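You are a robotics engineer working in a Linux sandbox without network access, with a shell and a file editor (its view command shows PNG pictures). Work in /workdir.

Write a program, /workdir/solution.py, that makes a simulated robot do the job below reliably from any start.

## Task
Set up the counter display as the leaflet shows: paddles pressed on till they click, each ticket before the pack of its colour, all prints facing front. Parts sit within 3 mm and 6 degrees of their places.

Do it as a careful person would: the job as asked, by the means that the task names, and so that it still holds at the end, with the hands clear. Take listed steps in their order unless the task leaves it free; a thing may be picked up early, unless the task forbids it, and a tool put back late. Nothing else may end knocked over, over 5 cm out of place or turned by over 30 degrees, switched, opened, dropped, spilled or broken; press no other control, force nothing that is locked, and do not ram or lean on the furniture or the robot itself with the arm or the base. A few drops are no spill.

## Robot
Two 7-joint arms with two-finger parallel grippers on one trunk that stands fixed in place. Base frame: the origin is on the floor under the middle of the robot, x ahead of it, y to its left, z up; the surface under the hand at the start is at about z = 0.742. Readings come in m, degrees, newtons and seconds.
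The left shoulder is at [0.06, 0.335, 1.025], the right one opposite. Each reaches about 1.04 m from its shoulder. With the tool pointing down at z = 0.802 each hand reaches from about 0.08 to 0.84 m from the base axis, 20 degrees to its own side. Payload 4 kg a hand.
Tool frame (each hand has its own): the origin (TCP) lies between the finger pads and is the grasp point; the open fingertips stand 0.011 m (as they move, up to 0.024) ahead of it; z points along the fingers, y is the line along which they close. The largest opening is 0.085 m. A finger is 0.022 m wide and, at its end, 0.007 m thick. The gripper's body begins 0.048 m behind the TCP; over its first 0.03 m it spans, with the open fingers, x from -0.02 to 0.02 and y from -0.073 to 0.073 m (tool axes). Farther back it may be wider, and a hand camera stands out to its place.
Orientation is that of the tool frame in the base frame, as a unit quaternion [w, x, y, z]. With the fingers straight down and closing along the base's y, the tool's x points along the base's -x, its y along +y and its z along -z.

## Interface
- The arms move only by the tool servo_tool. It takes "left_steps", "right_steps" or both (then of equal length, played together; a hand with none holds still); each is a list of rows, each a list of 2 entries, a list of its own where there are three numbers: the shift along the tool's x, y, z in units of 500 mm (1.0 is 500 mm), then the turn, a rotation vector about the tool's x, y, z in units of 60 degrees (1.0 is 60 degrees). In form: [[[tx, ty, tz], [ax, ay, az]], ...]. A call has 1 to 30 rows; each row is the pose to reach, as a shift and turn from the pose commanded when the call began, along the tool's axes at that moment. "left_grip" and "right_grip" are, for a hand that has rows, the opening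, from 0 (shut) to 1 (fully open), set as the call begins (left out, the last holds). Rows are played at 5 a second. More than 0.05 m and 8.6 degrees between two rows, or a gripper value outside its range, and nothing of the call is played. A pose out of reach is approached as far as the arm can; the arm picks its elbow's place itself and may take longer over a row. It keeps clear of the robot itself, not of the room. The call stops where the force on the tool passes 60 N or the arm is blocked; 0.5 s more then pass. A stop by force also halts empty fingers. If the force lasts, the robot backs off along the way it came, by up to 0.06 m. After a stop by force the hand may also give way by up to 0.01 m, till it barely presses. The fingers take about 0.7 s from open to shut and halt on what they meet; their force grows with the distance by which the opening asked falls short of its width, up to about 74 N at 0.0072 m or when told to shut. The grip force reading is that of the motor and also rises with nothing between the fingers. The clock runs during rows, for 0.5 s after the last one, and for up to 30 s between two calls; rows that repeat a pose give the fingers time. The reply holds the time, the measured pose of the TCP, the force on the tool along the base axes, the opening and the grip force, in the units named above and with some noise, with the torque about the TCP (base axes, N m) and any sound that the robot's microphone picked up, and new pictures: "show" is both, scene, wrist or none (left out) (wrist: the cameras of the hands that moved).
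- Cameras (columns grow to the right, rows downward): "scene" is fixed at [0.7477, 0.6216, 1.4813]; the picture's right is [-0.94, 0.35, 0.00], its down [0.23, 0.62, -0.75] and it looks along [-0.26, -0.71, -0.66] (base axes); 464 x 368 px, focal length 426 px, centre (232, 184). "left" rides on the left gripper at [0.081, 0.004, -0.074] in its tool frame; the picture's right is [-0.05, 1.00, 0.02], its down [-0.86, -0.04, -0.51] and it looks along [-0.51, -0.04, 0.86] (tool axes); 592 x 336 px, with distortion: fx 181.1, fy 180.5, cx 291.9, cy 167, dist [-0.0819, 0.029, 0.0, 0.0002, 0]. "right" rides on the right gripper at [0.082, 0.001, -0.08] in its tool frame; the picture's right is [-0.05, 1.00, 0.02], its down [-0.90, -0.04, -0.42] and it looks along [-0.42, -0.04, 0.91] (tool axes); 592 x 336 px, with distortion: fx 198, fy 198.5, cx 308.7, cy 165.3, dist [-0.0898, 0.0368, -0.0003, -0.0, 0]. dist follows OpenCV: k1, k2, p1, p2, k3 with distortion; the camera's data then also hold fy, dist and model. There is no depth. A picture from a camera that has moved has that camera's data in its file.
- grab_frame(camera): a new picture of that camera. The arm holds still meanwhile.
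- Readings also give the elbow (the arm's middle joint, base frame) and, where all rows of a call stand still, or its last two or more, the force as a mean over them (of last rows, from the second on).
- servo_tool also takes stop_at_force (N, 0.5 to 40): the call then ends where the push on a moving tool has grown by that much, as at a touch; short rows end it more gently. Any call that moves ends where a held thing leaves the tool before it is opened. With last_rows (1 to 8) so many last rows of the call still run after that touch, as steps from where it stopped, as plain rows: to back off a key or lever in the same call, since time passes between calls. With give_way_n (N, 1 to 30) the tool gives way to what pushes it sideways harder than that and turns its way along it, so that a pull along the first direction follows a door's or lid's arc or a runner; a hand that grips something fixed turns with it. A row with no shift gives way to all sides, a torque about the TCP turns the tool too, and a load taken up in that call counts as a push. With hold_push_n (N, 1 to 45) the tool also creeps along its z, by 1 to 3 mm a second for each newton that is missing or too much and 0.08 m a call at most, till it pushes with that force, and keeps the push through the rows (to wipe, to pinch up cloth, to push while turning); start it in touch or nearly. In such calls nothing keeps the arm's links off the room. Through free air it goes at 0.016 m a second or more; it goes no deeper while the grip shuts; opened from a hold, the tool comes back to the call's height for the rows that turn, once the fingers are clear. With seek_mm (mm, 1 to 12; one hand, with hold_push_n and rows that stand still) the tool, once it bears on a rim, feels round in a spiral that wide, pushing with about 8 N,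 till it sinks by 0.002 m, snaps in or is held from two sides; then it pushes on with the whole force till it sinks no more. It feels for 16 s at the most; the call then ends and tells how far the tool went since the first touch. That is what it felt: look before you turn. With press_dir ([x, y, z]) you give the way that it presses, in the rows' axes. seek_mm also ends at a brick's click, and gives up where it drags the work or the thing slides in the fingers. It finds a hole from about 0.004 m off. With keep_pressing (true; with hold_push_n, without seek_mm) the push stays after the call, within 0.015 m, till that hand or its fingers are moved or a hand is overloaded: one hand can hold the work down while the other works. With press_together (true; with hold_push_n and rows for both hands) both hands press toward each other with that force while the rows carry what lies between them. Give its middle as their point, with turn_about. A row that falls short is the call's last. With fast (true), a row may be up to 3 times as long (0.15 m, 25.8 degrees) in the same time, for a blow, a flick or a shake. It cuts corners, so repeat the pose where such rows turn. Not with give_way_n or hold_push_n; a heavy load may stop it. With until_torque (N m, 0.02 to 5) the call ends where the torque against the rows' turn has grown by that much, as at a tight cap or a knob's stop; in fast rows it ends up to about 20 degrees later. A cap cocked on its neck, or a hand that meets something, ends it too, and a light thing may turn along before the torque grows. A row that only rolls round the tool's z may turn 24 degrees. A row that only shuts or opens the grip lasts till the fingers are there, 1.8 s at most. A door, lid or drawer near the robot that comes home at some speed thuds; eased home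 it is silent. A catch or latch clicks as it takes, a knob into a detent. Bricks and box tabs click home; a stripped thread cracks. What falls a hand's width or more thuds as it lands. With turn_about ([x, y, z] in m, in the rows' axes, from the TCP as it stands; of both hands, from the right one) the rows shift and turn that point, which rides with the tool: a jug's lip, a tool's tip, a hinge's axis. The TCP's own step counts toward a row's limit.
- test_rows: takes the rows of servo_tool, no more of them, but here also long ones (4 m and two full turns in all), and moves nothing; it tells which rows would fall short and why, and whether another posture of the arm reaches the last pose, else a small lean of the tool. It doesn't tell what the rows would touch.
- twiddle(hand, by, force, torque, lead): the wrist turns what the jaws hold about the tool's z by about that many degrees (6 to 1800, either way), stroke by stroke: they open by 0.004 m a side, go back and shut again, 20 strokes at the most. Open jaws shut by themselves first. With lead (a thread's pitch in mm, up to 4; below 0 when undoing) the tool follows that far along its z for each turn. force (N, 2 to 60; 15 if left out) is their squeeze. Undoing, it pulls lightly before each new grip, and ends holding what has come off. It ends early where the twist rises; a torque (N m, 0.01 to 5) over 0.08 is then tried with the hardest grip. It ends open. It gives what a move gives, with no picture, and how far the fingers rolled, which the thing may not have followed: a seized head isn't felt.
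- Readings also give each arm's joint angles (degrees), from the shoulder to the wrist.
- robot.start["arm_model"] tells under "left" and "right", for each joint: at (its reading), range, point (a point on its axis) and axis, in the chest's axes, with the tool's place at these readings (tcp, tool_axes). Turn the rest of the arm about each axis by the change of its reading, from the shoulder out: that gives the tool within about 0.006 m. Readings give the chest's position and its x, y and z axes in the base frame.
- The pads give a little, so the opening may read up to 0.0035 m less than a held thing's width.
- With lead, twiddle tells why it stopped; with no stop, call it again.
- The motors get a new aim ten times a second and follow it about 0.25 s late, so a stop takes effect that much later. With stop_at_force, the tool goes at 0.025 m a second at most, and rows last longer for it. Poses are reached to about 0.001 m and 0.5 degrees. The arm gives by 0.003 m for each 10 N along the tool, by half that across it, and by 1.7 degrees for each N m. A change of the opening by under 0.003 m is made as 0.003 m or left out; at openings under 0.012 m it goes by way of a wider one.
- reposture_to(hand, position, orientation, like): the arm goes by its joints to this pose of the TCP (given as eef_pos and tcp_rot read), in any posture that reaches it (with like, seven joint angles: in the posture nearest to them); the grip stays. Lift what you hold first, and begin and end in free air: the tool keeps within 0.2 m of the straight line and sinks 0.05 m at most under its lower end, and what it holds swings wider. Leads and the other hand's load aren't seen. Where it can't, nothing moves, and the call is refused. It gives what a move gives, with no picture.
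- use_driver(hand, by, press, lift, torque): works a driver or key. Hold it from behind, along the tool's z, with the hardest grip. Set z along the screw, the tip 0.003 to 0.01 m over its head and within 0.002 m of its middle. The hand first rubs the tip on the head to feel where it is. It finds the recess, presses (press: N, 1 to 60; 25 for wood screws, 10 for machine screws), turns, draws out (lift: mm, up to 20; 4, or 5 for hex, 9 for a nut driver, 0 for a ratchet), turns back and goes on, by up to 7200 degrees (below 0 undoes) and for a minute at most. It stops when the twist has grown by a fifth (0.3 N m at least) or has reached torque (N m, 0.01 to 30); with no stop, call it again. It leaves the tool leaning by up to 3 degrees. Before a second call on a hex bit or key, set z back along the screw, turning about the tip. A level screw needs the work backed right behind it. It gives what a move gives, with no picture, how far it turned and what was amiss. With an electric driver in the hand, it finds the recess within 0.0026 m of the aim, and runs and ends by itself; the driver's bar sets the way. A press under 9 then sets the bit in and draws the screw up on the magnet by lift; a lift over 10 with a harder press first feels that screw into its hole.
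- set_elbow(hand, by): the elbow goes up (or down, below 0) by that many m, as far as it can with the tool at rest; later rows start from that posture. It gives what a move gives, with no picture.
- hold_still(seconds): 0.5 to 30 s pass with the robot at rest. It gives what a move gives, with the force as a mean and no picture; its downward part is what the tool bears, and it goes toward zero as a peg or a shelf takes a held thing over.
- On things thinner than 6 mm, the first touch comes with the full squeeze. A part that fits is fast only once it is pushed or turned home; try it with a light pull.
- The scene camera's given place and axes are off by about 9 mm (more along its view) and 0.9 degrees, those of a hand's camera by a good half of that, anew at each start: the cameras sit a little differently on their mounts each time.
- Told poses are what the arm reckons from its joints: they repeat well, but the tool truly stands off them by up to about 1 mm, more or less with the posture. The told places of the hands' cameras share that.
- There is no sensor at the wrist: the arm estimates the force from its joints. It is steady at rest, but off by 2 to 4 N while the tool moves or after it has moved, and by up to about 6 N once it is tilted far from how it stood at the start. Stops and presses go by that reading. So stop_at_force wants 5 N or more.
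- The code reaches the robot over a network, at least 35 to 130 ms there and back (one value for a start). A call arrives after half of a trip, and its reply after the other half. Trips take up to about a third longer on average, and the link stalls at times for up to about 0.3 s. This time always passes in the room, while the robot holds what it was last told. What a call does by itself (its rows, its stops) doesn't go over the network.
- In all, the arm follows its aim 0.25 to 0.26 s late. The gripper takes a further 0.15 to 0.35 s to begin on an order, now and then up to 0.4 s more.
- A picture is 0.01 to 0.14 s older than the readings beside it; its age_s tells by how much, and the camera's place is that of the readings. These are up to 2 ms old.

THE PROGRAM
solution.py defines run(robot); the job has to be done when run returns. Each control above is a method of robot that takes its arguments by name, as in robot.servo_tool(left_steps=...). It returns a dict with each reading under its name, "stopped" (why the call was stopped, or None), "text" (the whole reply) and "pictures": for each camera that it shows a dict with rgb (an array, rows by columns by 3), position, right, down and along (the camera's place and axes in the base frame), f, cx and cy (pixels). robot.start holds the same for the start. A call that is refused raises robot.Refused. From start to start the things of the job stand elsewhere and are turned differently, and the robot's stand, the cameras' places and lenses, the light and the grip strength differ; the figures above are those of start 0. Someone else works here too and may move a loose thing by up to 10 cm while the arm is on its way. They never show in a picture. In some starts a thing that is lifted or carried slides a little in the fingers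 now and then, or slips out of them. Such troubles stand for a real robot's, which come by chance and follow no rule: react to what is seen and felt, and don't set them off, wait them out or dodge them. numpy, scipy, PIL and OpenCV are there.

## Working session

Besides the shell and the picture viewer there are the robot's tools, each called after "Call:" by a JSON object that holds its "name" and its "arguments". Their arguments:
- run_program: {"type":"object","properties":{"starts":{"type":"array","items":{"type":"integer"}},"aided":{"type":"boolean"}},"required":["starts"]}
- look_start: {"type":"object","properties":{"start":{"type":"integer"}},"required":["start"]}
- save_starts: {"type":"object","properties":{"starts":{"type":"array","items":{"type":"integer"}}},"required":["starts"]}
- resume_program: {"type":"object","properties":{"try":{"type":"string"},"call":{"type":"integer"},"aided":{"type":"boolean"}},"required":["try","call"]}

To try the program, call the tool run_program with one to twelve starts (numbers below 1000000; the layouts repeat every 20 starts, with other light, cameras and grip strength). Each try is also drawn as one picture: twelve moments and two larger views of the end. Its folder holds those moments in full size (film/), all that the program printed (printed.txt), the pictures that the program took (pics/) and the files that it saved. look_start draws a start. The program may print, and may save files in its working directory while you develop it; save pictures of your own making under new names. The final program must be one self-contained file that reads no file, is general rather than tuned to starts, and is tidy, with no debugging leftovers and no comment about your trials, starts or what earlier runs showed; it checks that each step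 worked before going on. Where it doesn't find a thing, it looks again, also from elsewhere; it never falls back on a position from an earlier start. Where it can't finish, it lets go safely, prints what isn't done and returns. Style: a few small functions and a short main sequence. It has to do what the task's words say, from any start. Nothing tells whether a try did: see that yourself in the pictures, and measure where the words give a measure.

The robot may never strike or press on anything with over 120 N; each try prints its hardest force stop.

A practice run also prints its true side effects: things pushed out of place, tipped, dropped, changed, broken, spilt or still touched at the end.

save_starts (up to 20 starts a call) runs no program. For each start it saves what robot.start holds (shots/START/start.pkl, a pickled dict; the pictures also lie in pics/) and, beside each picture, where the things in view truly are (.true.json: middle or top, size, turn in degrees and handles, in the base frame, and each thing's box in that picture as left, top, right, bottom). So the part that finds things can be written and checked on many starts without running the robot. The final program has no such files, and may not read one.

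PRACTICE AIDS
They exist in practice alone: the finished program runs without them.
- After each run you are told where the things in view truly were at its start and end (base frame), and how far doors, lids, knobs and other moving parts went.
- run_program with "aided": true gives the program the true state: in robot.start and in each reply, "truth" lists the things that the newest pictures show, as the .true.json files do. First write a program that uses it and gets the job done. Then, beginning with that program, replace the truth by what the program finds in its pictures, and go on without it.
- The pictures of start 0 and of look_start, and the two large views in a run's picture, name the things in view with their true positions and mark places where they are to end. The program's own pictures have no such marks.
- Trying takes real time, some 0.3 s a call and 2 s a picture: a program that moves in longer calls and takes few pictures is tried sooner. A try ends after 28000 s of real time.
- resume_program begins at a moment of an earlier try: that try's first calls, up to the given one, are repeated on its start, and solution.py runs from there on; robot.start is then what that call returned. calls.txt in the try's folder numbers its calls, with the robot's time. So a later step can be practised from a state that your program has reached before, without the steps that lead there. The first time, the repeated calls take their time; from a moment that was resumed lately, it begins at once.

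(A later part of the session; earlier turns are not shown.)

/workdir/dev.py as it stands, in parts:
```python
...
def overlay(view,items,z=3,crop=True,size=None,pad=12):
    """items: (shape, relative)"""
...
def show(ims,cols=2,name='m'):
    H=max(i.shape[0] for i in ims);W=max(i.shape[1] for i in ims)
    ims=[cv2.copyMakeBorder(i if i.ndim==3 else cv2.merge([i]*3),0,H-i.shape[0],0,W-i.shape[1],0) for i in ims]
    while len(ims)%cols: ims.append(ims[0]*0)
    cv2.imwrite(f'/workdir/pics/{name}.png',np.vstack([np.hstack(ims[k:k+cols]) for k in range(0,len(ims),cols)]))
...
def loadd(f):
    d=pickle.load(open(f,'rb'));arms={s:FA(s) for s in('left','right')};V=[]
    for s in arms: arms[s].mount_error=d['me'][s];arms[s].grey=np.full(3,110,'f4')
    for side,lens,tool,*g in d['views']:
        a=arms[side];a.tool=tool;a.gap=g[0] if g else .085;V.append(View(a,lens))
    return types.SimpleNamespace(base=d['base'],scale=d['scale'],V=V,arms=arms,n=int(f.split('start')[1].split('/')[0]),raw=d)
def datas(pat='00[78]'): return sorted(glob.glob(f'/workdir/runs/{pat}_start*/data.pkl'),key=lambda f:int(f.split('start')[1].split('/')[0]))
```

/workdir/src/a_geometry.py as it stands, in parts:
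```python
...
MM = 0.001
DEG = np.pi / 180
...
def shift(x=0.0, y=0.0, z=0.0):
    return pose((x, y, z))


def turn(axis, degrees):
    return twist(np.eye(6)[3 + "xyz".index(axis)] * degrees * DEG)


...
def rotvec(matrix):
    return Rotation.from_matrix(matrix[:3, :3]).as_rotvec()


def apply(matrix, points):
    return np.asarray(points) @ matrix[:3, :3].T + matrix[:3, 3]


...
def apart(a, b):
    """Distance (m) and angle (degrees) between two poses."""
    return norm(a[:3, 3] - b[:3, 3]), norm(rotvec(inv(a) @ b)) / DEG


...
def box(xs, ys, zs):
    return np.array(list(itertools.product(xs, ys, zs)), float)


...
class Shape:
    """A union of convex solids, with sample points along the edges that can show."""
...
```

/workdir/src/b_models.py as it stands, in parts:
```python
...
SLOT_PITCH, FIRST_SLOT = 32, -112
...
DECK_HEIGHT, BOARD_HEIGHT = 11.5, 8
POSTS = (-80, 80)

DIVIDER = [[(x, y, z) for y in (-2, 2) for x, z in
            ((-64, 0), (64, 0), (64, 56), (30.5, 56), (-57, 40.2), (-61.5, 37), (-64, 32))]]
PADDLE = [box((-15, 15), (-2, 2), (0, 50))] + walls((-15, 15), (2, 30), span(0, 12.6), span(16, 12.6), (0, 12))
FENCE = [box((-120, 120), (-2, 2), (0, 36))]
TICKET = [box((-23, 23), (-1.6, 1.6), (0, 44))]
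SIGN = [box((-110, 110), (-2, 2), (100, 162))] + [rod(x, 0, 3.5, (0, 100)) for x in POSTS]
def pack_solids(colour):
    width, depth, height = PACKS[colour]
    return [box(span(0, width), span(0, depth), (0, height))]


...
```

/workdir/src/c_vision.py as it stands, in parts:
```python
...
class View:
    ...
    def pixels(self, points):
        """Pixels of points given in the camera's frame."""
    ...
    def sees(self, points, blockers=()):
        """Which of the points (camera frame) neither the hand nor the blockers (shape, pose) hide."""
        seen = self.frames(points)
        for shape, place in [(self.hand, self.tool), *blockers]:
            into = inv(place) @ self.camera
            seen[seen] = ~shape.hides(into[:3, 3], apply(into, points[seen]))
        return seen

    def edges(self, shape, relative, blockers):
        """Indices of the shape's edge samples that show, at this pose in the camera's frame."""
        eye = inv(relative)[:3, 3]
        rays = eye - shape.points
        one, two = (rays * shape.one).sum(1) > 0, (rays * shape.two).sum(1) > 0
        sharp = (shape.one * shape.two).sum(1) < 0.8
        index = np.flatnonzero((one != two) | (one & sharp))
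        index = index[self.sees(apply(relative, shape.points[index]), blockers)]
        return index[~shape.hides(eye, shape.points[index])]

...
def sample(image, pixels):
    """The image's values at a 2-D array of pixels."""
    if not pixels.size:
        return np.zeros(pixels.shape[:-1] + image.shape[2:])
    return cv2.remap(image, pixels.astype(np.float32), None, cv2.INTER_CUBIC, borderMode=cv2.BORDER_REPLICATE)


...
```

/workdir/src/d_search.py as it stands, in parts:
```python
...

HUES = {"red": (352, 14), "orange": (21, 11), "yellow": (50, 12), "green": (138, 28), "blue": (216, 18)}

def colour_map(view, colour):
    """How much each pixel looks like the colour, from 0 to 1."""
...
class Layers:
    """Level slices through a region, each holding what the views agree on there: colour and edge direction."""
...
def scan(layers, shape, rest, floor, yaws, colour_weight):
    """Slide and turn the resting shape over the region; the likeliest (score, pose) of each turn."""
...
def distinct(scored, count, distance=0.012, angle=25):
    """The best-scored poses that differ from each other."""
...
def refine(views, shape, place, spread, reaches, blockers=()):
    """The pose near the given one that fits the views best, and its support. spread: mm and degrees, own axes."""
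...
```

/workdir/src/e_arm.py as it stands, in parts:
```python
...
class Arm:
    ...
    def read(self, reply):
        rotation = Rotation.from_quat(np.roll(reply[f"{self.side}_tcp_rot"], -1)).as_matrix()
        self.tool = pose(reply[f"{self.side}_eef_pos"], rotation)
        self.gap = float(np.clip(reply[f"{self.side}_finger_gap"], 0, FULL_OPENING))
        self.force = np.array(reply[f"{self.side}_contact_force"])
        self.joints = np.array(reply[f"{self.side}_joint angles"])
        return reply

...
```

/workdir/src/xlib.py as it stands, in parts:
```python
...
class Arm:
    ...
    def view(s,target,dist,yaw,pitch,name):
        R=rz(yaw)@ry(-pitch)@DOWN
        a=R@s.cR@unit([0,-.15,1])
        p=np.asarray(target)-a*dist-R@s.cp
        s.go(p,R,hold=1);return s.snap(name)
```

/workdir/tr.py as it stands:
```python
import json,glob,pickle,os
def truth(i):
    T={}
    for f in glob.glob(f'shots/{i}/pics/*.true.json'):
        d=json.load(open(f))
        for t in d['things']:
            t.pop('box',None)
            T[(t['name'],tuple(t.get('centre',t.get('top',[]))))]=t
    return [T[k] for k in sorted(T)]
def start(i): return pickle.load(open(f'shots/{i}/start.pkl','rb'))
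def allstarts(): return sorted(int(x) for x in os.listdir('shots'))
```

View /workdir/start0/pics/000_scene.png

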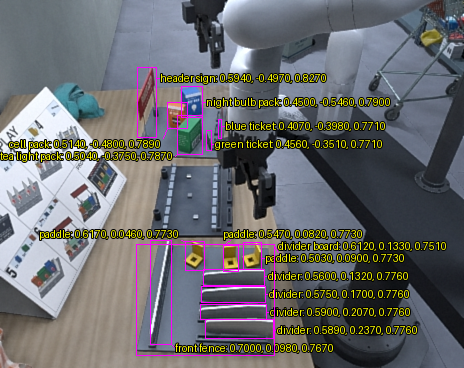

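```bash
cd /workdir && python -c "
from tr import *
for t in truth(1): print(t)
"; cat > t3.py <<'E'
from dev import *
d=loadd('runs/008_start1/data.pkl')
show([np.ascontiguousarray(np.asarray(v.lens['rgb'])[::-1,::-1,::-1]) for v in d.V[10:21]],3)
E
python t3.py
```

```text
{'name': 'blue ticket', 'centre': [0.447, -0.481, 0.77], 'size': [0.043, 0.003, 0.041], 'yaw': 109.0, 'tilt': 0, 'foot_top_z': [0.75, 0.79]}
{'name': 'cell pack', 'centre': [0.545, -0.488, 0.788], 'size': [0.051, 0.019, 0.076], 'yaw': 109.0, 'tilt': 0, 'foot_top_z': [0.75, 0.826]}
{'name': 'divider', 'centre': [0.507, 0.211, 0.776], 'size': [0.004, 0.119, 0.052], 'yaw': 106.0, 'tilt': 0, 'foot_top_z': [0.75, 0.802]}
{'name': 'divider', 'centre': [0.518, 0.192, 0.776], 'size': [0.004, 0.119, 0.052], 'yaw': 107.0, 'tilt': 0, 'foot_top_z': [0.75, 0.802]}
{'name': 'divider', 'centre': [0.523, 0.144, 0.776], 'size': [0.004, 0.119, 0.052], 'yaw': 107.0, 'tilt': 0, 'foot_top_z': [0.75, 0.802]}
{'name': 'divider', 'centre': [0.541, 0.118, 0.776], 'size': [0.004, 0.119, 0.052], 'yaw': 108.0, 'tilt': 0, 'foot_top_z': [0.75, 0.802]}
{'name': 'divider board', 'centre': [0.58, 0.15, 0.751], 'size': [0.241, 0.241, 0.017], 'yaw': -72.0, 'tilt': 0, 'foot_top_z': [0.742, 0.759]}
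{'name': 'front fence', 'centre': [0.668, 0.178, 0.766], 'size': [0.222, 0.004, 0.033], 'yaw': 108.0, 'tilt': 0, 'foot_top_z': [0.75, 0.783]}
{'name': 'green ticket', 'centre': [0.491, -0.564, 0.77], 'size': [0.043, 0.003, 0.041], 'yaw': 105.0, 'tilt': 0, 'foot_top_z': [0.75, 0.79]}
{'name': 'header sign', 'centre': [0.657, -0.455, 0.825], 'size': [0.204, 0.007, 0.15], 'yaw': -79.0, 'tilt': 2, 'foot_top_z': [0.75, 0.9]}
{'name': 'night bulb pack', 'centre': [0.579, -0.568, 0.789], 'size': [0.05, 0.044, 0.079], 'yaw': 34.0, 'tilt': 0, 'foot_top_z': [0.75, 0.828]}
{'name': 'orange ticket', 'centre': [0.437, -0.411, 0.77], 'size': [0.043, 0.003, 0.041], 'yaw': 106.0, 'tilt': 0, 'foot_top_z': [0.75, 0.79]}
{'name': 'paddle', 'centre': [0.52, 0.053, 0.773], 'size': [0.028, 0.03, 0.046], 'yaw': -46.0, 'tilt': 0, 'foot_top_z': [0.75, 0.796]}
{'name': 'paddle', 'centre': [0.544, 0.024, 0.764], 'size': [0.028, 0.03, 0.046], 'yaw': -35.0, 'tilt': 90, 'foot_top_z': [0.75, 0.778]}
{'name': 'paddle', 'centre': [0.624, 0.07, 0.773], 'size': [0.028, 0.03, 0.046], 'yaw': -75.0, 'tilt': 0, 'foot_top_z': [0.75, 0.796]}
{'name': 'tea light pack', 'centre': [0.545, -0.398, 0.786], 'size': [0.08, 0.037, 0.072], 'yaw': -85.0, 'tilt': 0, 'foot_top_z': [0.75, 0.822]}
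```

View /workdir/pics/m.png

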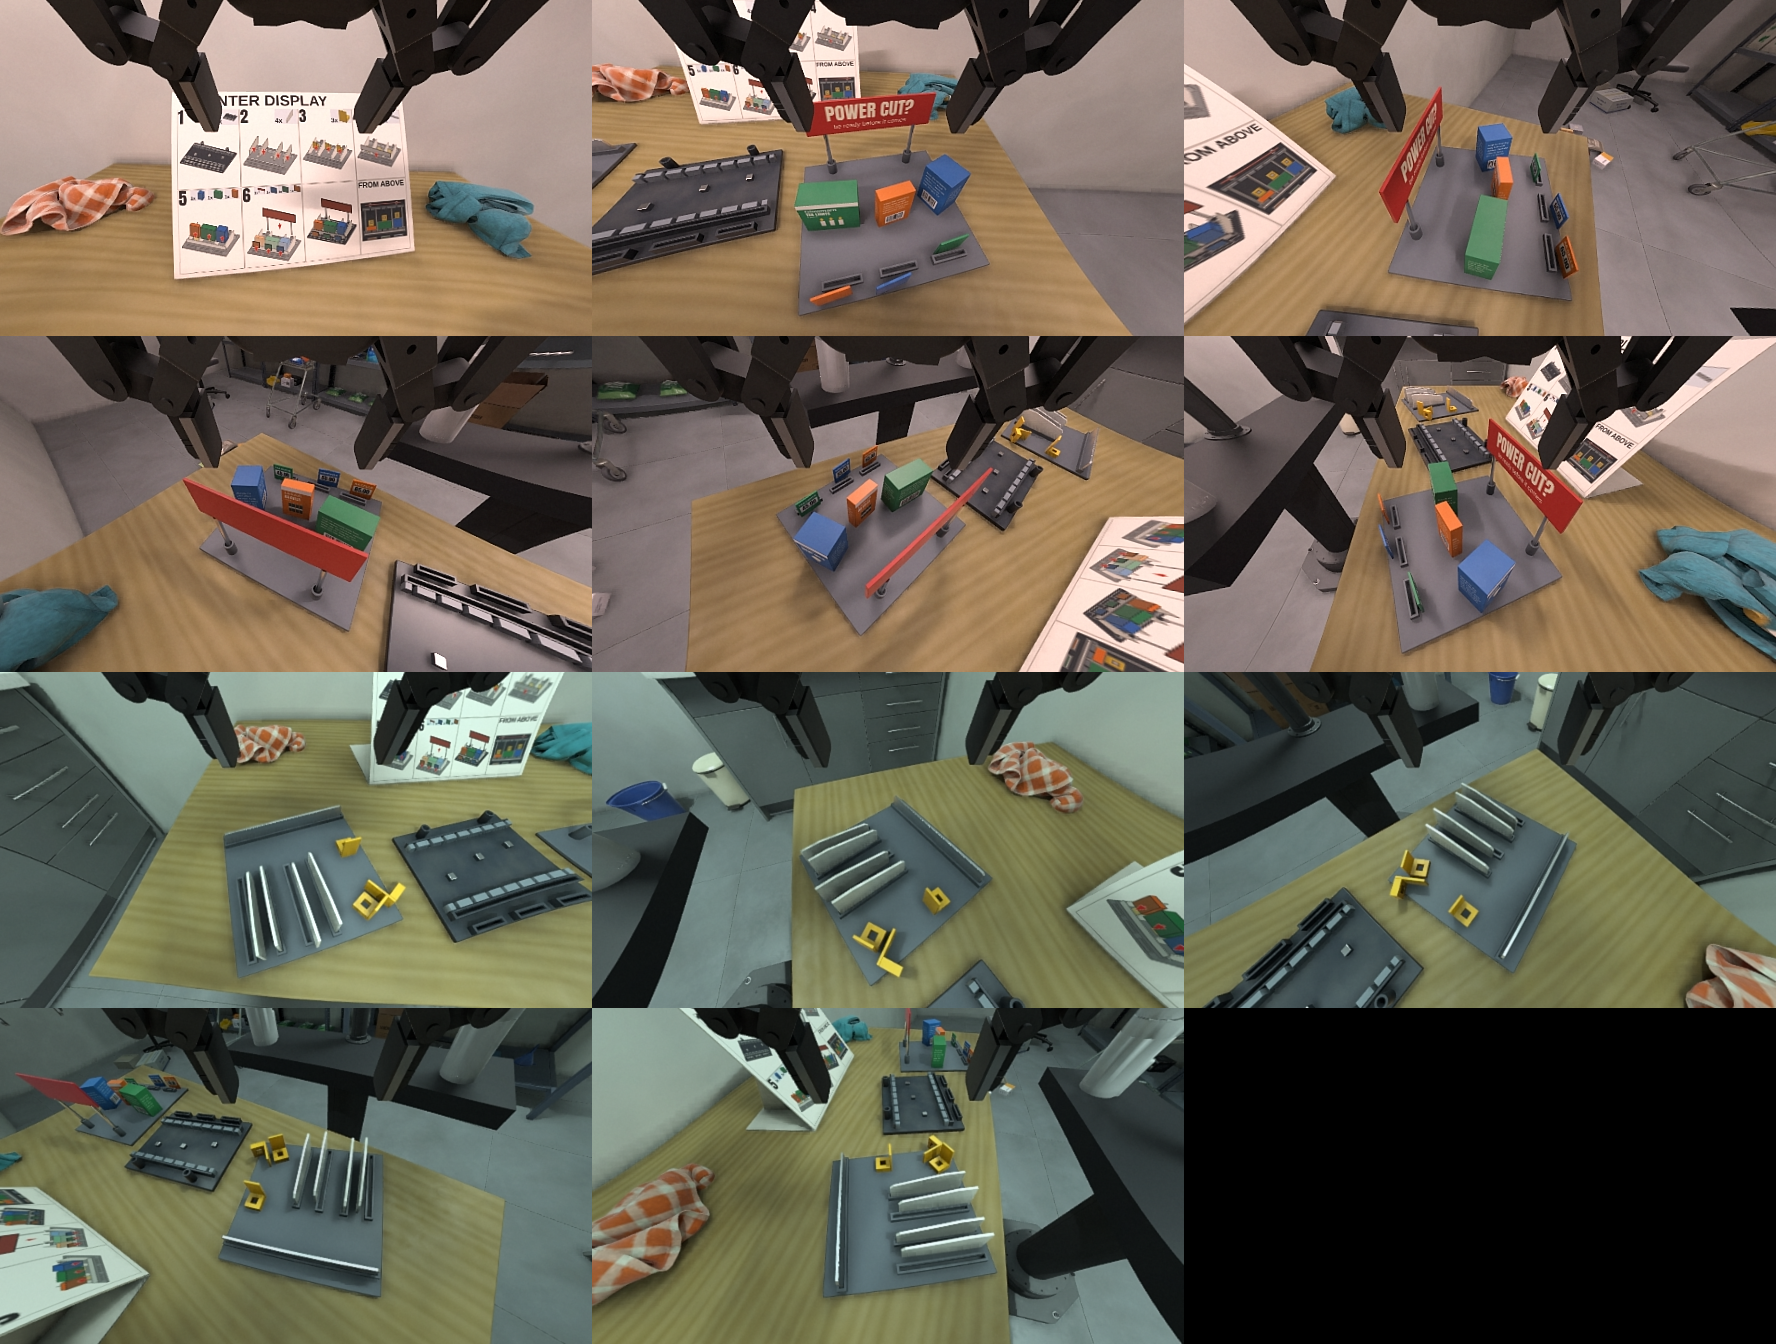

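```bash
cd /workdir && cat >> dev.py <<'E'
NAMES={'cell pack':('pack','orange'),'tea light pack':('pack','green'),'night bulb pack':('pack','blue'),'orange ticket':('ticket','orange'),'green ticket':('ticket','green'),'blue ticket':('ticket','blue'),'header sign':('sign','red'),'divider':('divider','white'),'front fence':('fence','white'),'paddle':('paddle','yellow')}
def solids_of(kind,col): return pack_solids(col) if kind=='pack' else dict(ticket=TICKET,sign=SIGN,divider=DIVIDER,fence=FENCE,paddle=PADDLE)[kind]
def true_parts(n,scale):
    out=[]
    for t in truth(n):
        if t['name'] in NAMES:
            k,c=NAMES[t['name']];sh=Shape(solids_of(k,c),scale)
            T=shift(*t['centre'])@turn('z',t['yaw']+90*(k=='divider'))@shift(*-sh.middle)
            out.append(types.SimpleNamespace(kind=k,colour=c,shape=sh,T=T,t=t,c=np.array(t['centre'])))
    return out
E
cat > t3.py <<'E'
from dev import *
def hsv(c): 
    h=cv2.cvtColor(np.float32(c).reshape(1,1,3),cv2.COLOR_RGB2HSV)[0,0];return '%3d/%.2f/%.1f'%tuple(h)
for f in datas():
    d=loadd(f);P=true_parts(d.n,d.scale)
    pts=np.array([(x+dx,y,15.4) for x in range(-96,97,32) for dx in(-6,0,6) for y in(-53.7,63.1)])*d.scale
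    out=[]
    for side in('left','right'):
        cs=[]
        for v in d.V[:10]:
            if v.arm.side==side:
                l=apply(inv(v.camera)@d.base,pts);l=l[v.sees(l)];cs.append(np.median(sample(v.rgb,v.pixels(l)[None])[0],0))
        g=np.median(cs,0);d.arms[side].grey=g;out.append(str(g.round())+str(np.mean(cs,1).round()))
    print(d.n,*out)
    out=[]
    for p in P:
        if p.kind in('pack','sign') or (p.kind=='paddle' and p.t['tilt']==0 and not any('paddle' in o for o in out)):
            pt=np.array([[0,0,p.shape.high[2]]]);cs=[]
            for v in (d.V[16:] if p.kind=='paddle' else d.V[11:16]):
                l=apply(inv(v.camera)@p.T,pt)
                if v.sees(l)[0]: cs.append(sample(v.rgb,v.pixels(l)[None])[0,0]/v.arm.grey)
            out.append(p.kind+p.colour[0]+' '+hsv(np.median(cs,0)))
    print('    ',*out)
E
python t3.py
```

```text
1 [112. 139. 142.][115. 141. 131. 129. 152.] [162. 149. 154.][155. 145. 158. 155. 163.]
     packo  22/0.71/1.5 signr  13/0.50/1.0 packb 215/0.49/1.1 paddley  36/0.60/1.8 packg 138/0.43/1.0
2 [128. 140. 145.][124. 149. 147. 134. 137.] [128. 131. 138.][131. 149. 132. 131. 142.]
     packo  20/0.68/1.6 signr  11/0.83/1.1 packb 212/0.55/1.1 paddley  39/0.65/1.6 packg 132/0.44/1.0
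4 [126. 126. 129.][128. 128. 139. 116. 124.] [137. 146. 156.][150. 138. 146. 145. 159.]
     packo  21/0.79/1.6 signr  23/0.45/1.1 packb 215/0.61/1.1 paddley  41/0.74/1.6 packg 136/0.43/0.9
5 [217. 235. 240.][242. 231. 229. 223. 249.] [168. 182. 190.][167. 168. 191. 180. 191.]
     packo  22/0.73/1.4 signr  23/0.56/1.2 packb 210/0.48/1.0 paddley  50/0.48/1.2 packg 141/0.53/0.9
6 [136. 150. 167.][152. 140. 146. 151. 171.] [128. 137. 150.][143. 138. 136. 135. 144.]
     packo  24/0.83/1.8 signr  12/0.46/1.3 packb 212/0.61/1.4 paddley  37/0.57/1.4 packg 141/0.56/1.1
9 [140. 157. 155.][158. 138. 152. 151. 139.] [147. 155. 158.][159. 127. 146. 153. 157.]
     packo  25/0.79/1.6 signr  18/0.52/1.2 packb 216/0.52/1.3 paddley  39/0.53/1.4 packg 140/0.47/1.0
10 [132. 138. 147.][126. 146. 148. 139. 138.] [130. 145. 154.][143. 133. 147. 134. 147.]
     packo  22/0.77/1.4 signr  10/0.69/1.1 packb 217/0.57/1.0 paddley  36/0.64/1.4 packg 138/0.49/0.8
11 [130. 138. 148.][140. 138. 135. 144. 138.] [131. 152. 161.][140. 146. 164. 158. 148.]
     packo  13/0.74/1.8 signr  16/0.53/1.2 packb 211/0.62/1.2 paddley  41/0.62/1.5 packg 129/0.51/1.0
13 [147. 173. 173.][158. 158. 166. 165. 184.] [186. 193. 197.][192. 171. 193. 195. 152.]
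     packo  27/0.74/1.4 signr  20/0.47/1.1 packb 216/0.58/1.2 paddley  33/0.44/1.2 packg 143/0.52/1.0
16 [143. 153. 162.][148. 145. 153. 173. 177.] [147. 170. 166.][164. 138. 161. 175. 158.]
     packo  24/0.73/1.5 signr  26/0.38/0.9 packb 214/0.54/1.1 paddley  39/0.59/1.5 packg 138/0.41/1.0
17 [117. 136. 138.][122. 130. 126. 139. 140.] [115. 119. 131.][123. 116. 122. 112. 127.]
     packo  24/0.81/1.6 signr   2/0.53/1.0 packb 216/0.54/1.2 paddley  35/0.63/1.6 packg 141/0.52/0.9
18 [109. 122. 123.][115. 118. 117. 135. 140.] [138. 142. 146.][161. 132. 132. 149. 142.]
     packo  17/0.70/1.6 signr   4/0.74/1.0 packb 211/0.56/1.2 paddley  40/0.66/1.7 packg 133/0.48/0.9
```

```bash
cd /workdir && python - <<'E'
s=open('src/f_setup.py').read()
s+='''

def balance_white(arm, views, base, scale):
    """Learn the camera's colour cast from the grey teeth of the base."""
    teeth = scale * box(range(-96, 97, SLOT_PITCH), (-53.7, 63.1), [15.4])
    colours = np.vstack([view.colours(apply(base, teeth)) for view in views if view.arm is arm])
    arm.grey = np.float32(np.nanmedian(colours, 0) / TOOTH_COLOUR)
'''
open('src/f_setup.py','w').write(s)
s=open('src/b_models.py').read()
s=s.replace("POSTS = (-80, 80)\n","POSTS = (-80, 80)\nTOOTH_COLOUR = (0.93, 1, 1.05)\n")
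open('src/b_models.py','w').write(s)
s=open('src/c_vision.py').read()
s=s.replace('''    def edges(self''','''    def colours(self, points, blockers=()):
        """The colours at points in the room; NaN where they do not show."""
        local = apply(inv(self.camera), points)
        return np.where(self.sees(local, blockers)[:, None], sample(self.rgb, self.pixels(local)[None])[0], np.nan)

    def edges(self''')
open('src/c_vision.py','w').write(s)
s=open('dev.py').read()
s=s.replace("    return types.SimpleNamespace(base=d['base']","    for a in arms.values(): balance_white(a,V[:10],d['base'],d['scale'])\n    return types.SimpleNamespace(base=d['base']")
open('dev.py','w').write(s)
E
cat > t3.py <<'E'
from dev import *
ims=[]
for f in datas()[:12]:
    d=loadd(f)
    for v in (d.V[11],d.V[17]):
        m=sum(colour_map(v,c)[...,None]*np.array(b) for c,b in dict(red=(0,0,255),orange=(0,140,255),yellow=(0,255,255),green=(0,255,0),blue=(255,0,0)).items())
        im=np.clip(m+np.asarray(v.lens['rgb']).mean(2,keepdims=True)*.3,0,255).astype('u1')[::-1,::-1]
        ims.append(np.ascontiguousarray(im[60:,100:500]))
show(ims,4)
E
python t3.py
```

```text
(no output)
```

View /workdir/pics/m.png

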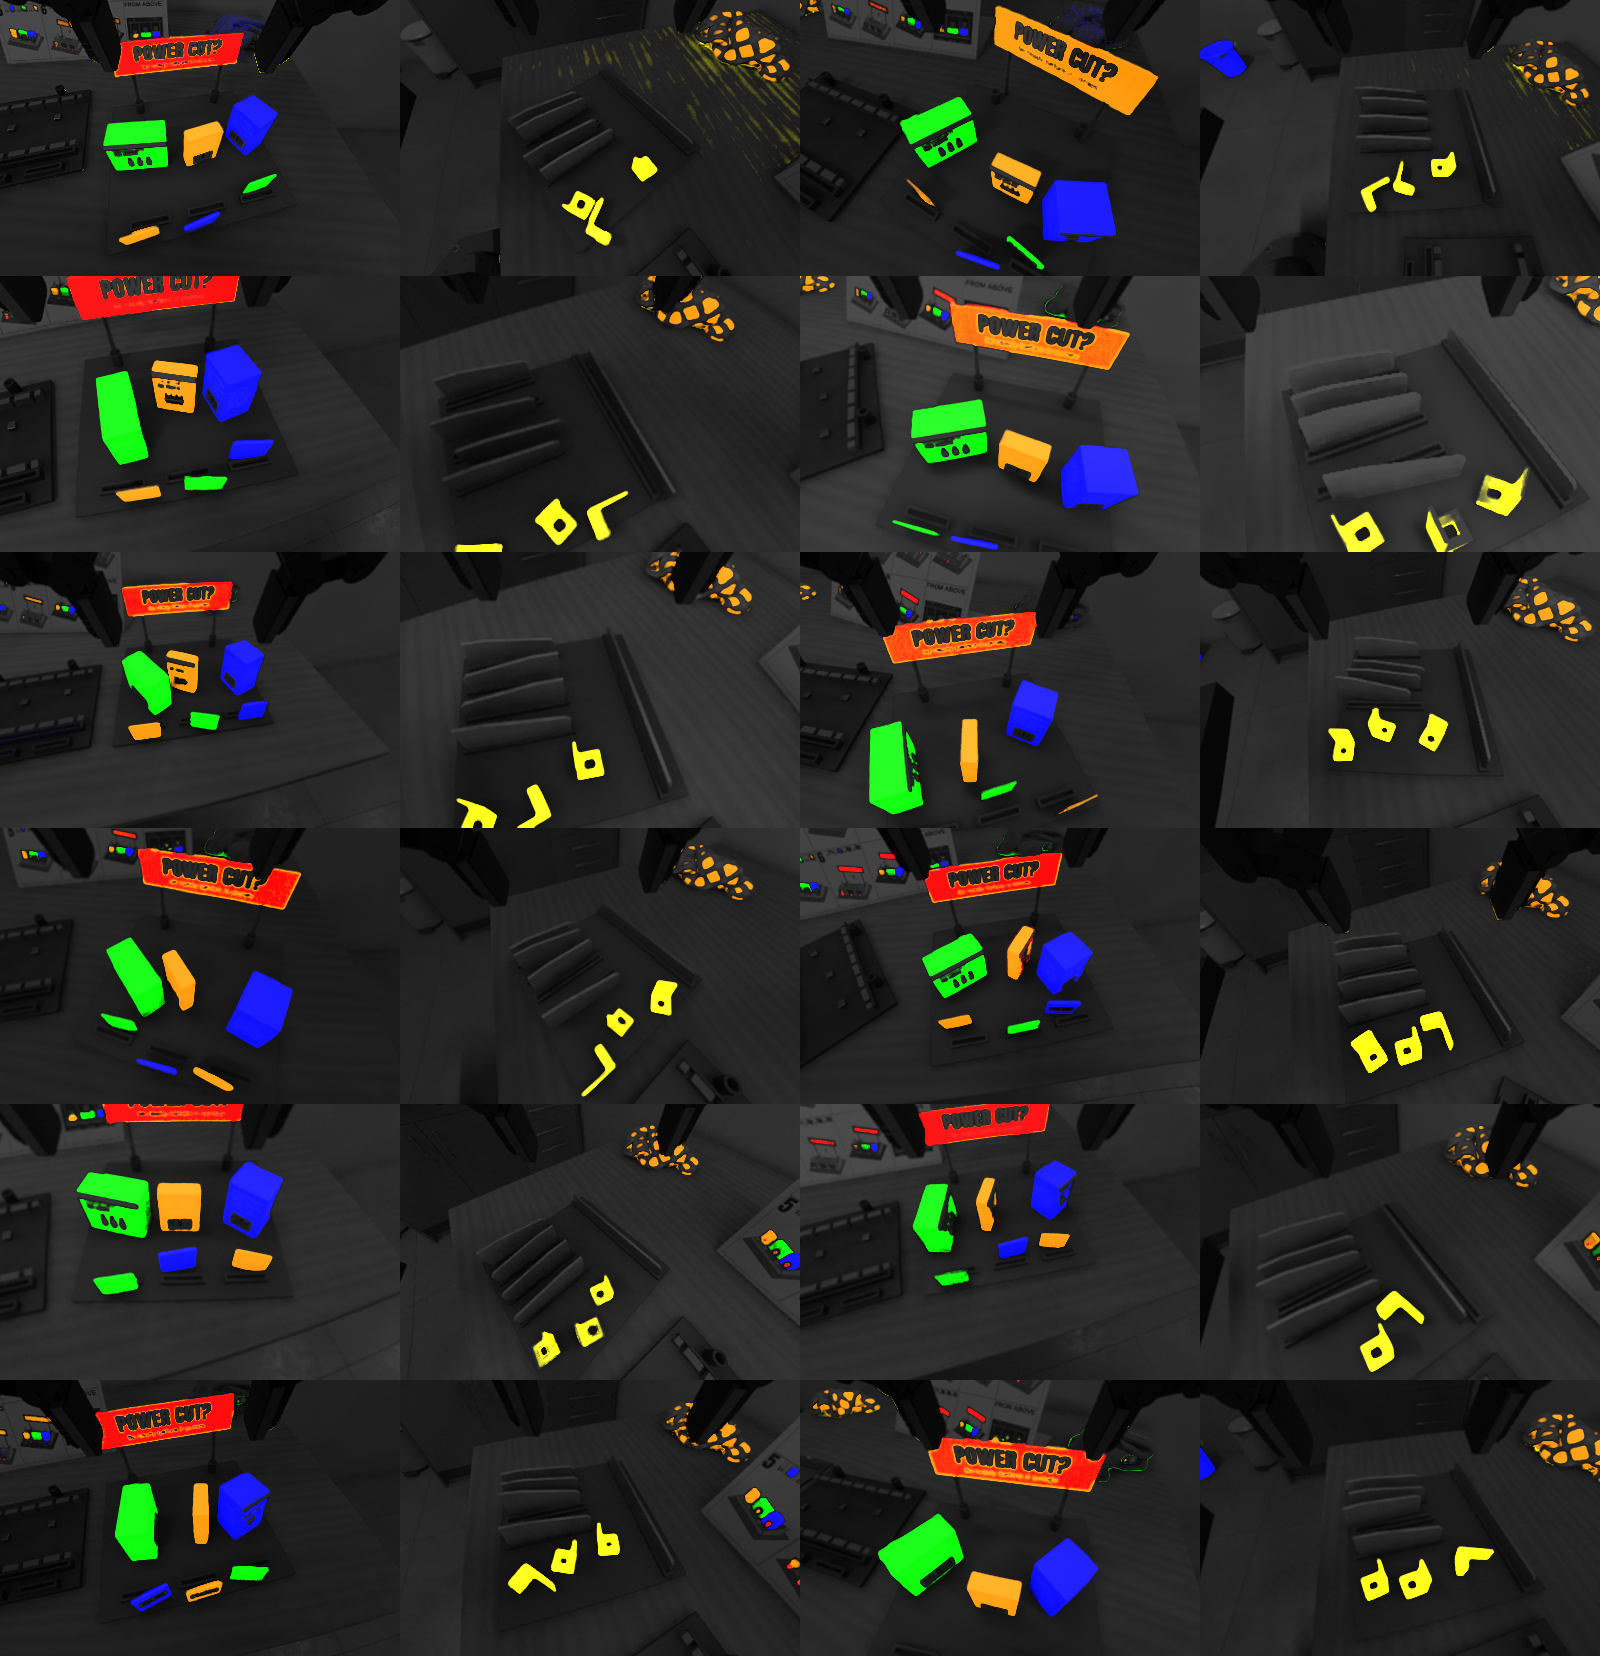

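```bash
cd /workdir && sed -i 's/"red": (352, 14)/"red": (0, 17)/; s/"yellow": (50, 12)/"yellow": (48, 14)/' src/d_search.py && cat > t4.py <<'E'
from dev import *
import multiprocessing as M
cv2.setNumThreads(1)
def resting(shape,rot):
    return shift(z=-apply(rot,shape.corners)[:,2].min())@shift(*-apply(rot,shape.middle)[:2])@rot
def job(f):
    d=loadd(f);P=true_parts(d.n,d.scale);floor=d.base[2,3]+(BOARD_HEIGHT-DECK_HEIGHT)*d.scale;out=[f'== {d.n}']
    for kind,col in sorted({(p.kind,p.colour) for p in P}):
        if len(sys.argv)>1 and kind not in sys.argv[1:]: continue
        t0=time.time();Q=[p for p in P if (p.kind,p.colour)==(kind,col)];sh=Q[0].shape
        left=kind in('divider','paddle','fence');V=d.V[16:21] if left else d.V[11:16];mid=d.base[:3,3]+(0,.31 if left else -.31,0)
        r=.22+norm(sh.size[:2])/2
        L=Layers(V,col,mid-r,mid+r,1.5*MM)
        rests=[resting(sh,turn('y',a)) for a in ((0,90,-90) if kind=='paddle' else (0,))]
        step=min(10,3*MM/(norm(sh.size[:2])/2)/DEG)
        sc=[e for R in rests for e in scan(L,sh,R,floor,np.arange(0,360 if kind in('paddle','divider') else 180,step),1)]
        t1=time.time();res=[]
        for T in distinct(sc,2*len(Q)+2):
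            s0=[s for s,p in sc if p is T][0]
            T2,su=refine(V,sh,T,(3,3,3,2,2,4),(4,3,2,1.5))
            c=apply(T2,sh.middle);q=min(Q,key=lambda q:norm(q.c-c));e=norm(q.c-c)*1000;a=apart(T2,q.T)[1]
            res.append('%.2f/%.2f(%.0f,%.0f)'%(s0,su,e,a))
        out.append('%-8s%s %.0f+%.0f '%(kind,col[0],t1-t0,time.time()-t1)+' '.join(res))
    return '\n'.join(out)
if __name__=='__main__':
    for o in M.Pool(2).imap(job,datas()[:4]): print(o)
E
export OMP_NUM_THREADS=1 OPENBLAS_NUM_THREADS=1; time python t4.py
```

```text
== 1
divider w 1+0 1.20/0.92(2,4) 1.17/0.88(2,0) 1.15/0.91(2,3) 1.14/0.86(2,0) 0.89/0.82(9,4) 0.77/0.57(10,178) 0.77/0.58(3,179) 0.75/0.64(13,179) 0.74/0.67(3,179) 0.74/0.63(12,178)
fence   w 1+0 1.06/0.92(4,1) 1.00/0.90(11,1) 0.98/0.84(23,1) 0.95/0.85(24,1)
pack    b 0+0 1.09/0.80(1,0) 0.65/0.55(4,90) 0.49/0.46(12,2) 0.43/0.40(12,1)
pack    g 0+0 0.99/0.85(2,179) 0.72/0.56(17,179) 0.67/0.59(12,178) 0.55/0.54(23,178)
pack    o 0+0 1.02/0.77(2,1) 0.59/0.50(12,3) 0.57/0.50(14,1) 0.41/0.47(25,7)
paddle  y 1+0 0.98/0.82(2,126) 0.89/0.87(1,1) 0.86/0.83(1,0) 0.58/0.60(35,114) 0.58/0.57(1,113) 0.54/0.68(2,91) 0.53/0.46(2,90) 0.48/0.58(35,127)
sign    r 1+0 0.94/0.87(1,179) 0.88/0.70(11,180) 0.87/0.73(6,180) 0.83/0.66(21,180)
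ticket  b 0+0 0.90/0.83(2,0) 0.69/0.61(11,4) 0.61/0.81(72,3) 0.60/0.74(93,4)
ticket  g 0+0 0.75/0.74(3,2) 0.62/0.82(95,4) 0.61/0.81(163,1) 0.58/0.54(12,2)
ticket  o 0+0 0.91/0.81(2,1) 0.71/0.62(13,3) 0.62/0.82(69,3) 0.61/0.64(11,0)
== 2
divider w 1+0 1.09/0.86(1,0) 1.09/0.88(1,1) 1.07/0.87(1,0) 0.99/0.78(8,0) 0.95/0.81(2,1) 0.84/0.79(10,1) 0.72/0.58(13,176) 0.70/0.72(145,90) 0.70/0.70(145,90) 0.70/0.48(11,174)
fence   w 1+0 0.98/0.64(3,1) 0.92/0.62(12,1) 0.90/0.64(11,2) 0.88/0.56(25,1)
pack    b 0+0 1.20/0.90(3,180) 0.72/0.52(6,90) 0.66/0.52(6,90) 0.51/0.46(17,179)
pack    g 0+0 1.14/0.93(1,180) 0.74/0.60(11,180) 0.69/0.62(10,180) 0.63/0.53(26,180)
pack    o 0+0 1.03/0.91(2,180) 0.60/0.55(14,180) 0.59/0.59(12,180) 0.40/0.50(22,178)
paddle  y 0+0 1.09/0.85(0,1) 0.99/0.83(2,106) 0.87/0.82(2,105) 0.63/0.53(4,90) 0.62/0.56(4,180) 0.60/0.58(3,91) 0.55/0.53(2,135) 0.54/0.52(35,138)
sign    r 1+0 1.01/0.84(1,180) 0.90/0.68(9,180) 0.89/0.59(8,180) 0.85/0.59(27,180)
ticket  b 0+0 1.02/0.81(3,1) 0.75/0.62(10,1) 0.71/0.48(11,2) 0.66/0.87(102,21)
ticket  g 0+0 0.71/0.76(2,180) 0.67/0.81(49,158) 0.66/0.87(137,179) 0.55/0.55(16,180)
ticket  o 0+0 0.77/0.87(2,180) 0.67/0.81(99,159) 0.59/0.66(13,179) 0.52/0.65(12,180)
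== 4
divider w 1+0 1.10/0.65(3,1) 1.03/0.67(5,2) 1.02/0.78(5,2) 0.97/0.56(15,2) 0.69/0.46(10,180) 0.68/0.46(21,180) 0.66/0.45(3,180) 0.64/0.49(5,169) 0.64/0.42(36,180) 0.64/0.48(18,172)
fence   w 1+0 1.09/0.68(4,3) 1.04/0.69(18,3) 0.98/0.64(8,3) 0.96/0.63(37,3)
pack    b 0+0 1.36/0.77(2,1) 0.74/0.47(4,89) 0.54/0.40(14,1) 0.54/0.38(11,1)
pack    g 0+0 1.30/0.78(2,179) 0.83/0.53(14,179) 0.79/0.52(11,179) 0.68/0.51(26,179)
pack    o 0+0 1.43/0.75(2,180) 0.87/0.43(11,178) 0.82/0.54(15,180) 0.54/0.48(26,179)
paddle  y 1+0 0.97/0.69(3,121) 0.82/0.75(4,1) 0.77/0.77(5,2) 0.62/0.57(26,164) 0.59/0.52(3,120) 0.51/0.50(26,94) 0.46/0.33(4,135) 0.45/0.49(30,118)
sign    r 1+0 0.71/0.66(4,178) 0.71/0.66(10,178) 0.69/0.60(20,178) 0.69/0.59(23,178)
ticket  b 0+0 1.19/0.78(1,1) 0.91/0.58(14,1) 0.82/0.59(12,1) 0.71/0.81(137,7)
ticket  g 0+0 1.06/0.72(1,1) 0.86/0.55(13,1) 0.74/0.52(10,1) 0.71/0.81(72,9)
ticket  o 0+0 1.02/0.81(2,2) 0.78/0.60(10,2) 0.73/0.57(14,3) 0.63/0.78(136,9)
== 5
divider w 1+0 0.99/0.70(1,1) 0.93/0.70(1,0) 0.91/0.67(1,0) 0.83/0.57(12,1) 0.82/0.57(7,2) 0.81/0.58(6,0) 0.72/0.52(13,1) 0.65/0.44(22,1) 0.62/0.44(3,178) 0.61/0.42(14,179)
fence   w 1+0 0.93/0.73(1,2) 0.85/0.69(12,2) 0.84/0.69(15,2) 0.80/0.68(23,2)
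pack    b 0+0 1.20/0.82(1,0) 0.75/0.55(3,90) 0.68/0.46(5,90) 0.55/0.41(10,1)
pack    g 0+0 1.21/0.79(2,180) 0.85/0.50(13,180) 0.81/0.49(15,180) 0.67/0.44(23,180)
pack    o 0+0 1.27/0.84(1,1) 0.74/0.49(13,1) 0.73/0.41(16,1) 0.45/0.40(25,6)
paddle  y 1+0 0.90/0.83(2,0) 0.71/0.75(2,0) 0.66/0.82(2,0) 0.47/0.46(5,180) 0.46/0.49(4,91) 0.46/0.45(4,91) 0.44/0.45(3,92) 0.43/0.39(23,173)
sign    r 1+0 1.07/0.83(1,179) 1.01/0.65(12,179) 1.01/0.64(10,179) 0.99/0.61(25,179)
ticket  b 0+0 0.95/0.55(3,5) 0.79/0.50(11,7) 0.70/0.55(15,1) 0.59/0.63(118,11)
ticket  g 0+0 0.84/0.77(3,1) 0.64/0.51(19,6) 0.61/0.70(62,3) 0.59/0.63(178,13)
ticket  o 0+0 0.88/0.59(3,4) 0.61/0.42(12,2) 0.61/0.70(116,10) 0.61/0.40(13,2)
real	0m9.758s
user	0m18.538s
sys	0m0.411s
```

```bash
cd /workdir && ls runs/008_start4 runs/008_start4/pics | head -30; cat > t3.py <<'E'
from dev import *
for f in datas()[:3]:
    d=loadd(f);P=true_parts(d.n,d.scale);print(d.n,d.scale)
    for p in P:
        if p.t['tilt']>10: continue
        left=p.kind in('divider','paddle','fence');V=d.V[16:21] if left else d.V[11:16]
        T,su=refine(V,p.shape,p.T,(3,3,3,2,2,4),(4,3,3,2,2,1.5),[(q.shape,q.T) for q in P if q is not p])
        print(p.kind,p.colour,'%.2f'%su,(apply(T,p.shape.middle)-p.c)*1000,rotvec(inv(p.T)@T)/DEG,p.t['tilt'])
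d=loadd(datas()[2]);P=true_parts(d.n,d.scale)
show([overlay(v,[(p.shape,inv(v.camera)@p.T) for p in P if p.kind in('divider','paddle','fence')],size=(600,500)) for v in d.V[16:21]],3)
E
python t3.py
```

```text
runs/008_start4:
calls.txt
data.pkl
film
film.png
log.txt
pics
printed.txt
solution.py

runs/008_start4/pics:
000_left.json
000_left.png
000_right.json
000_right.png
000_scene.json
000_scene.png
007_left.json
007_left.png
012_left.json
012_left.png
017_left.json
017_left.png
022_left.json
022_left.png
027_left.json
027_left.png
035_right.json
035_right.png
040_right.json
1 0.0009278787031807745
ticket blue 0.83 [-0.16  1.59 -1.25] [-0.31  0.2   0.31] 0
pack orange 0.80 [ 0.64  0.39 -1.39] [-0.35 -0.01 -0.58] 0
divider white 0.92 [ 1.08  1.42 -1.21] [0.13 0.1  0.12] 0
divider white 0.92 [-0.17  2.11 -1.18] [-3.88  0.18 -0.73] 0
divider white 0.88 [ 0.06  0.54 -1.4 ] [-0.09 -0.02  0.08] 0
divider white 0.92 [ 0.05  1.5  -1.44] [-2.98 -0.17 -1.14] 0
fence white 0.94 [ 0.31  0.36 -0.26] [-0.61  0.11 -0.78] 0
ticket green 0.75 [-1.15  0.52 -2.21] [ 1.72 -0.73  1.01] 0
sign red 0.87 [-0.12 -1.08 -0.76] [ 1.69 -0.08 -0.5 ] 2
pack blue 0.84 [-0.29 -0.63 -1.05] [-0.1   0.08 -0.02] 0
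ticket orange 0.82 [ 0.04  0.89 -1.38] [-0.19 -0.25 -0.37] 0
paddle yellow 0.83 [-0.04  0.76 -1.03] [ 0.2  -0.28 -0.12] 0
paddle yellow 0.88 [-0.27 -0.23 -0.81] [-0.01  0.2  -0.68] 0
pack green 0.91 [ 1.27  0.47 -1.39] [ 0.44  0.01 -0.76] 0
2 0.0009531003794775337
ticket blue 0.81 [ 2.46  0.94 -1.15] [1.26 0.05 0.48] 0
pack orange 0.91 [ 1.64  0.39 -0.47] [ 0.09  0.06 -0.35] 0
divider white 0.87 [ 0.75 -0.73 -0.14] [-0.19  0.21 -0.25] 0
divider white 0.84 [ 0.31 -2.06 -0.02] [ 0.37 -0.49  0.42] 0
divider white 0.89 [ 0.39 -0.36 -0.16] [-1.12  0.06 -0.33] 0
divider white 0.87 [ 0.12 -1.04 -0.08] [ 0.56 -0.04 -0.08] 0
fence white 0.64 [ 0.21  0.55 -3.1 ] [-0.24  0.9  -0.46] 0
ticket green 0.84 [ 2.15  0.86 -1.02] [ 0.46 -0.1  -0.41] 0
sign red 0.60 [ 1.39 -0.41 -0.14] [ 0.58 -0.11  0.02] 3
pack blue 0.93 [ 2.35  0.75 -1.29] [ 0.04 -0.17 -0.32] 0
ticket orange 0.64 [-0.23  2.08 -6.11] [-1.26 -0.22  0.31] 0
paddle yellow 0.85 [-0.07  0.3   0.26] [-0.36  0.25  0.14] 0
pack green 0.94 [ 1.33 -0.45 -0.16] [ 0.19 -0.05 -0.09] 0
4 0.0009655152237068781
ticket blue 0.78 [-0.18  0.95 -0.52] [-0.09 -0.08 -1.33] 0
pack orange 0.76 [ 0.54 -1.7  -0.81] [ 0.3   0.01 -0.02] 0
divider white 0.77 [ 2.7   3.7  -0.59] [-1.33  0.01 -1.41] 0
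divider white 0.76 [ 4.31  0.07 -0.4 ] [ 6.1  -1.43 -0.23] 0
divider white 0.66 [ 0.65  2.59 -0.72] [ 2.19  0.23 -0.58] 0
divider white 0.62 [ 1.66  0.45 -0.45] [ 6.54 -0.24 -0.19] 0
fence white 0.71 [-0.67  0.22 -1.44] [ 2.84  0.26 -0.63] 0
ticket green 0.73 [ 0.77  1.03 -0.44] [ 0.07 -0.56 -0.61] 0
sign red 0.62 [-2.14 -3.28 -0.5 ] [-1.76 -0.28 -1.62] 2
pack blue 0.80 [-1.79 -0.26 -1.26] [-0.39 -0.11 -0.4 ] 0
ticket orange 0.81 [1.72 0.5  0.46] [-0.19 -0.5  -1.42] 0
paddle yellow 0.77 [-0.76  4.77 -0.69] [ 1.29  0.02 -1.68] 0
paddle yellow 0.75 [-0.06  3.58 -0.2 ] [ 0.26  0.1  -1.17] 0
pack green 0.79 [ 1.31 -1.83 -0.73] [ 0.27  0.29 -0.84] 0
```

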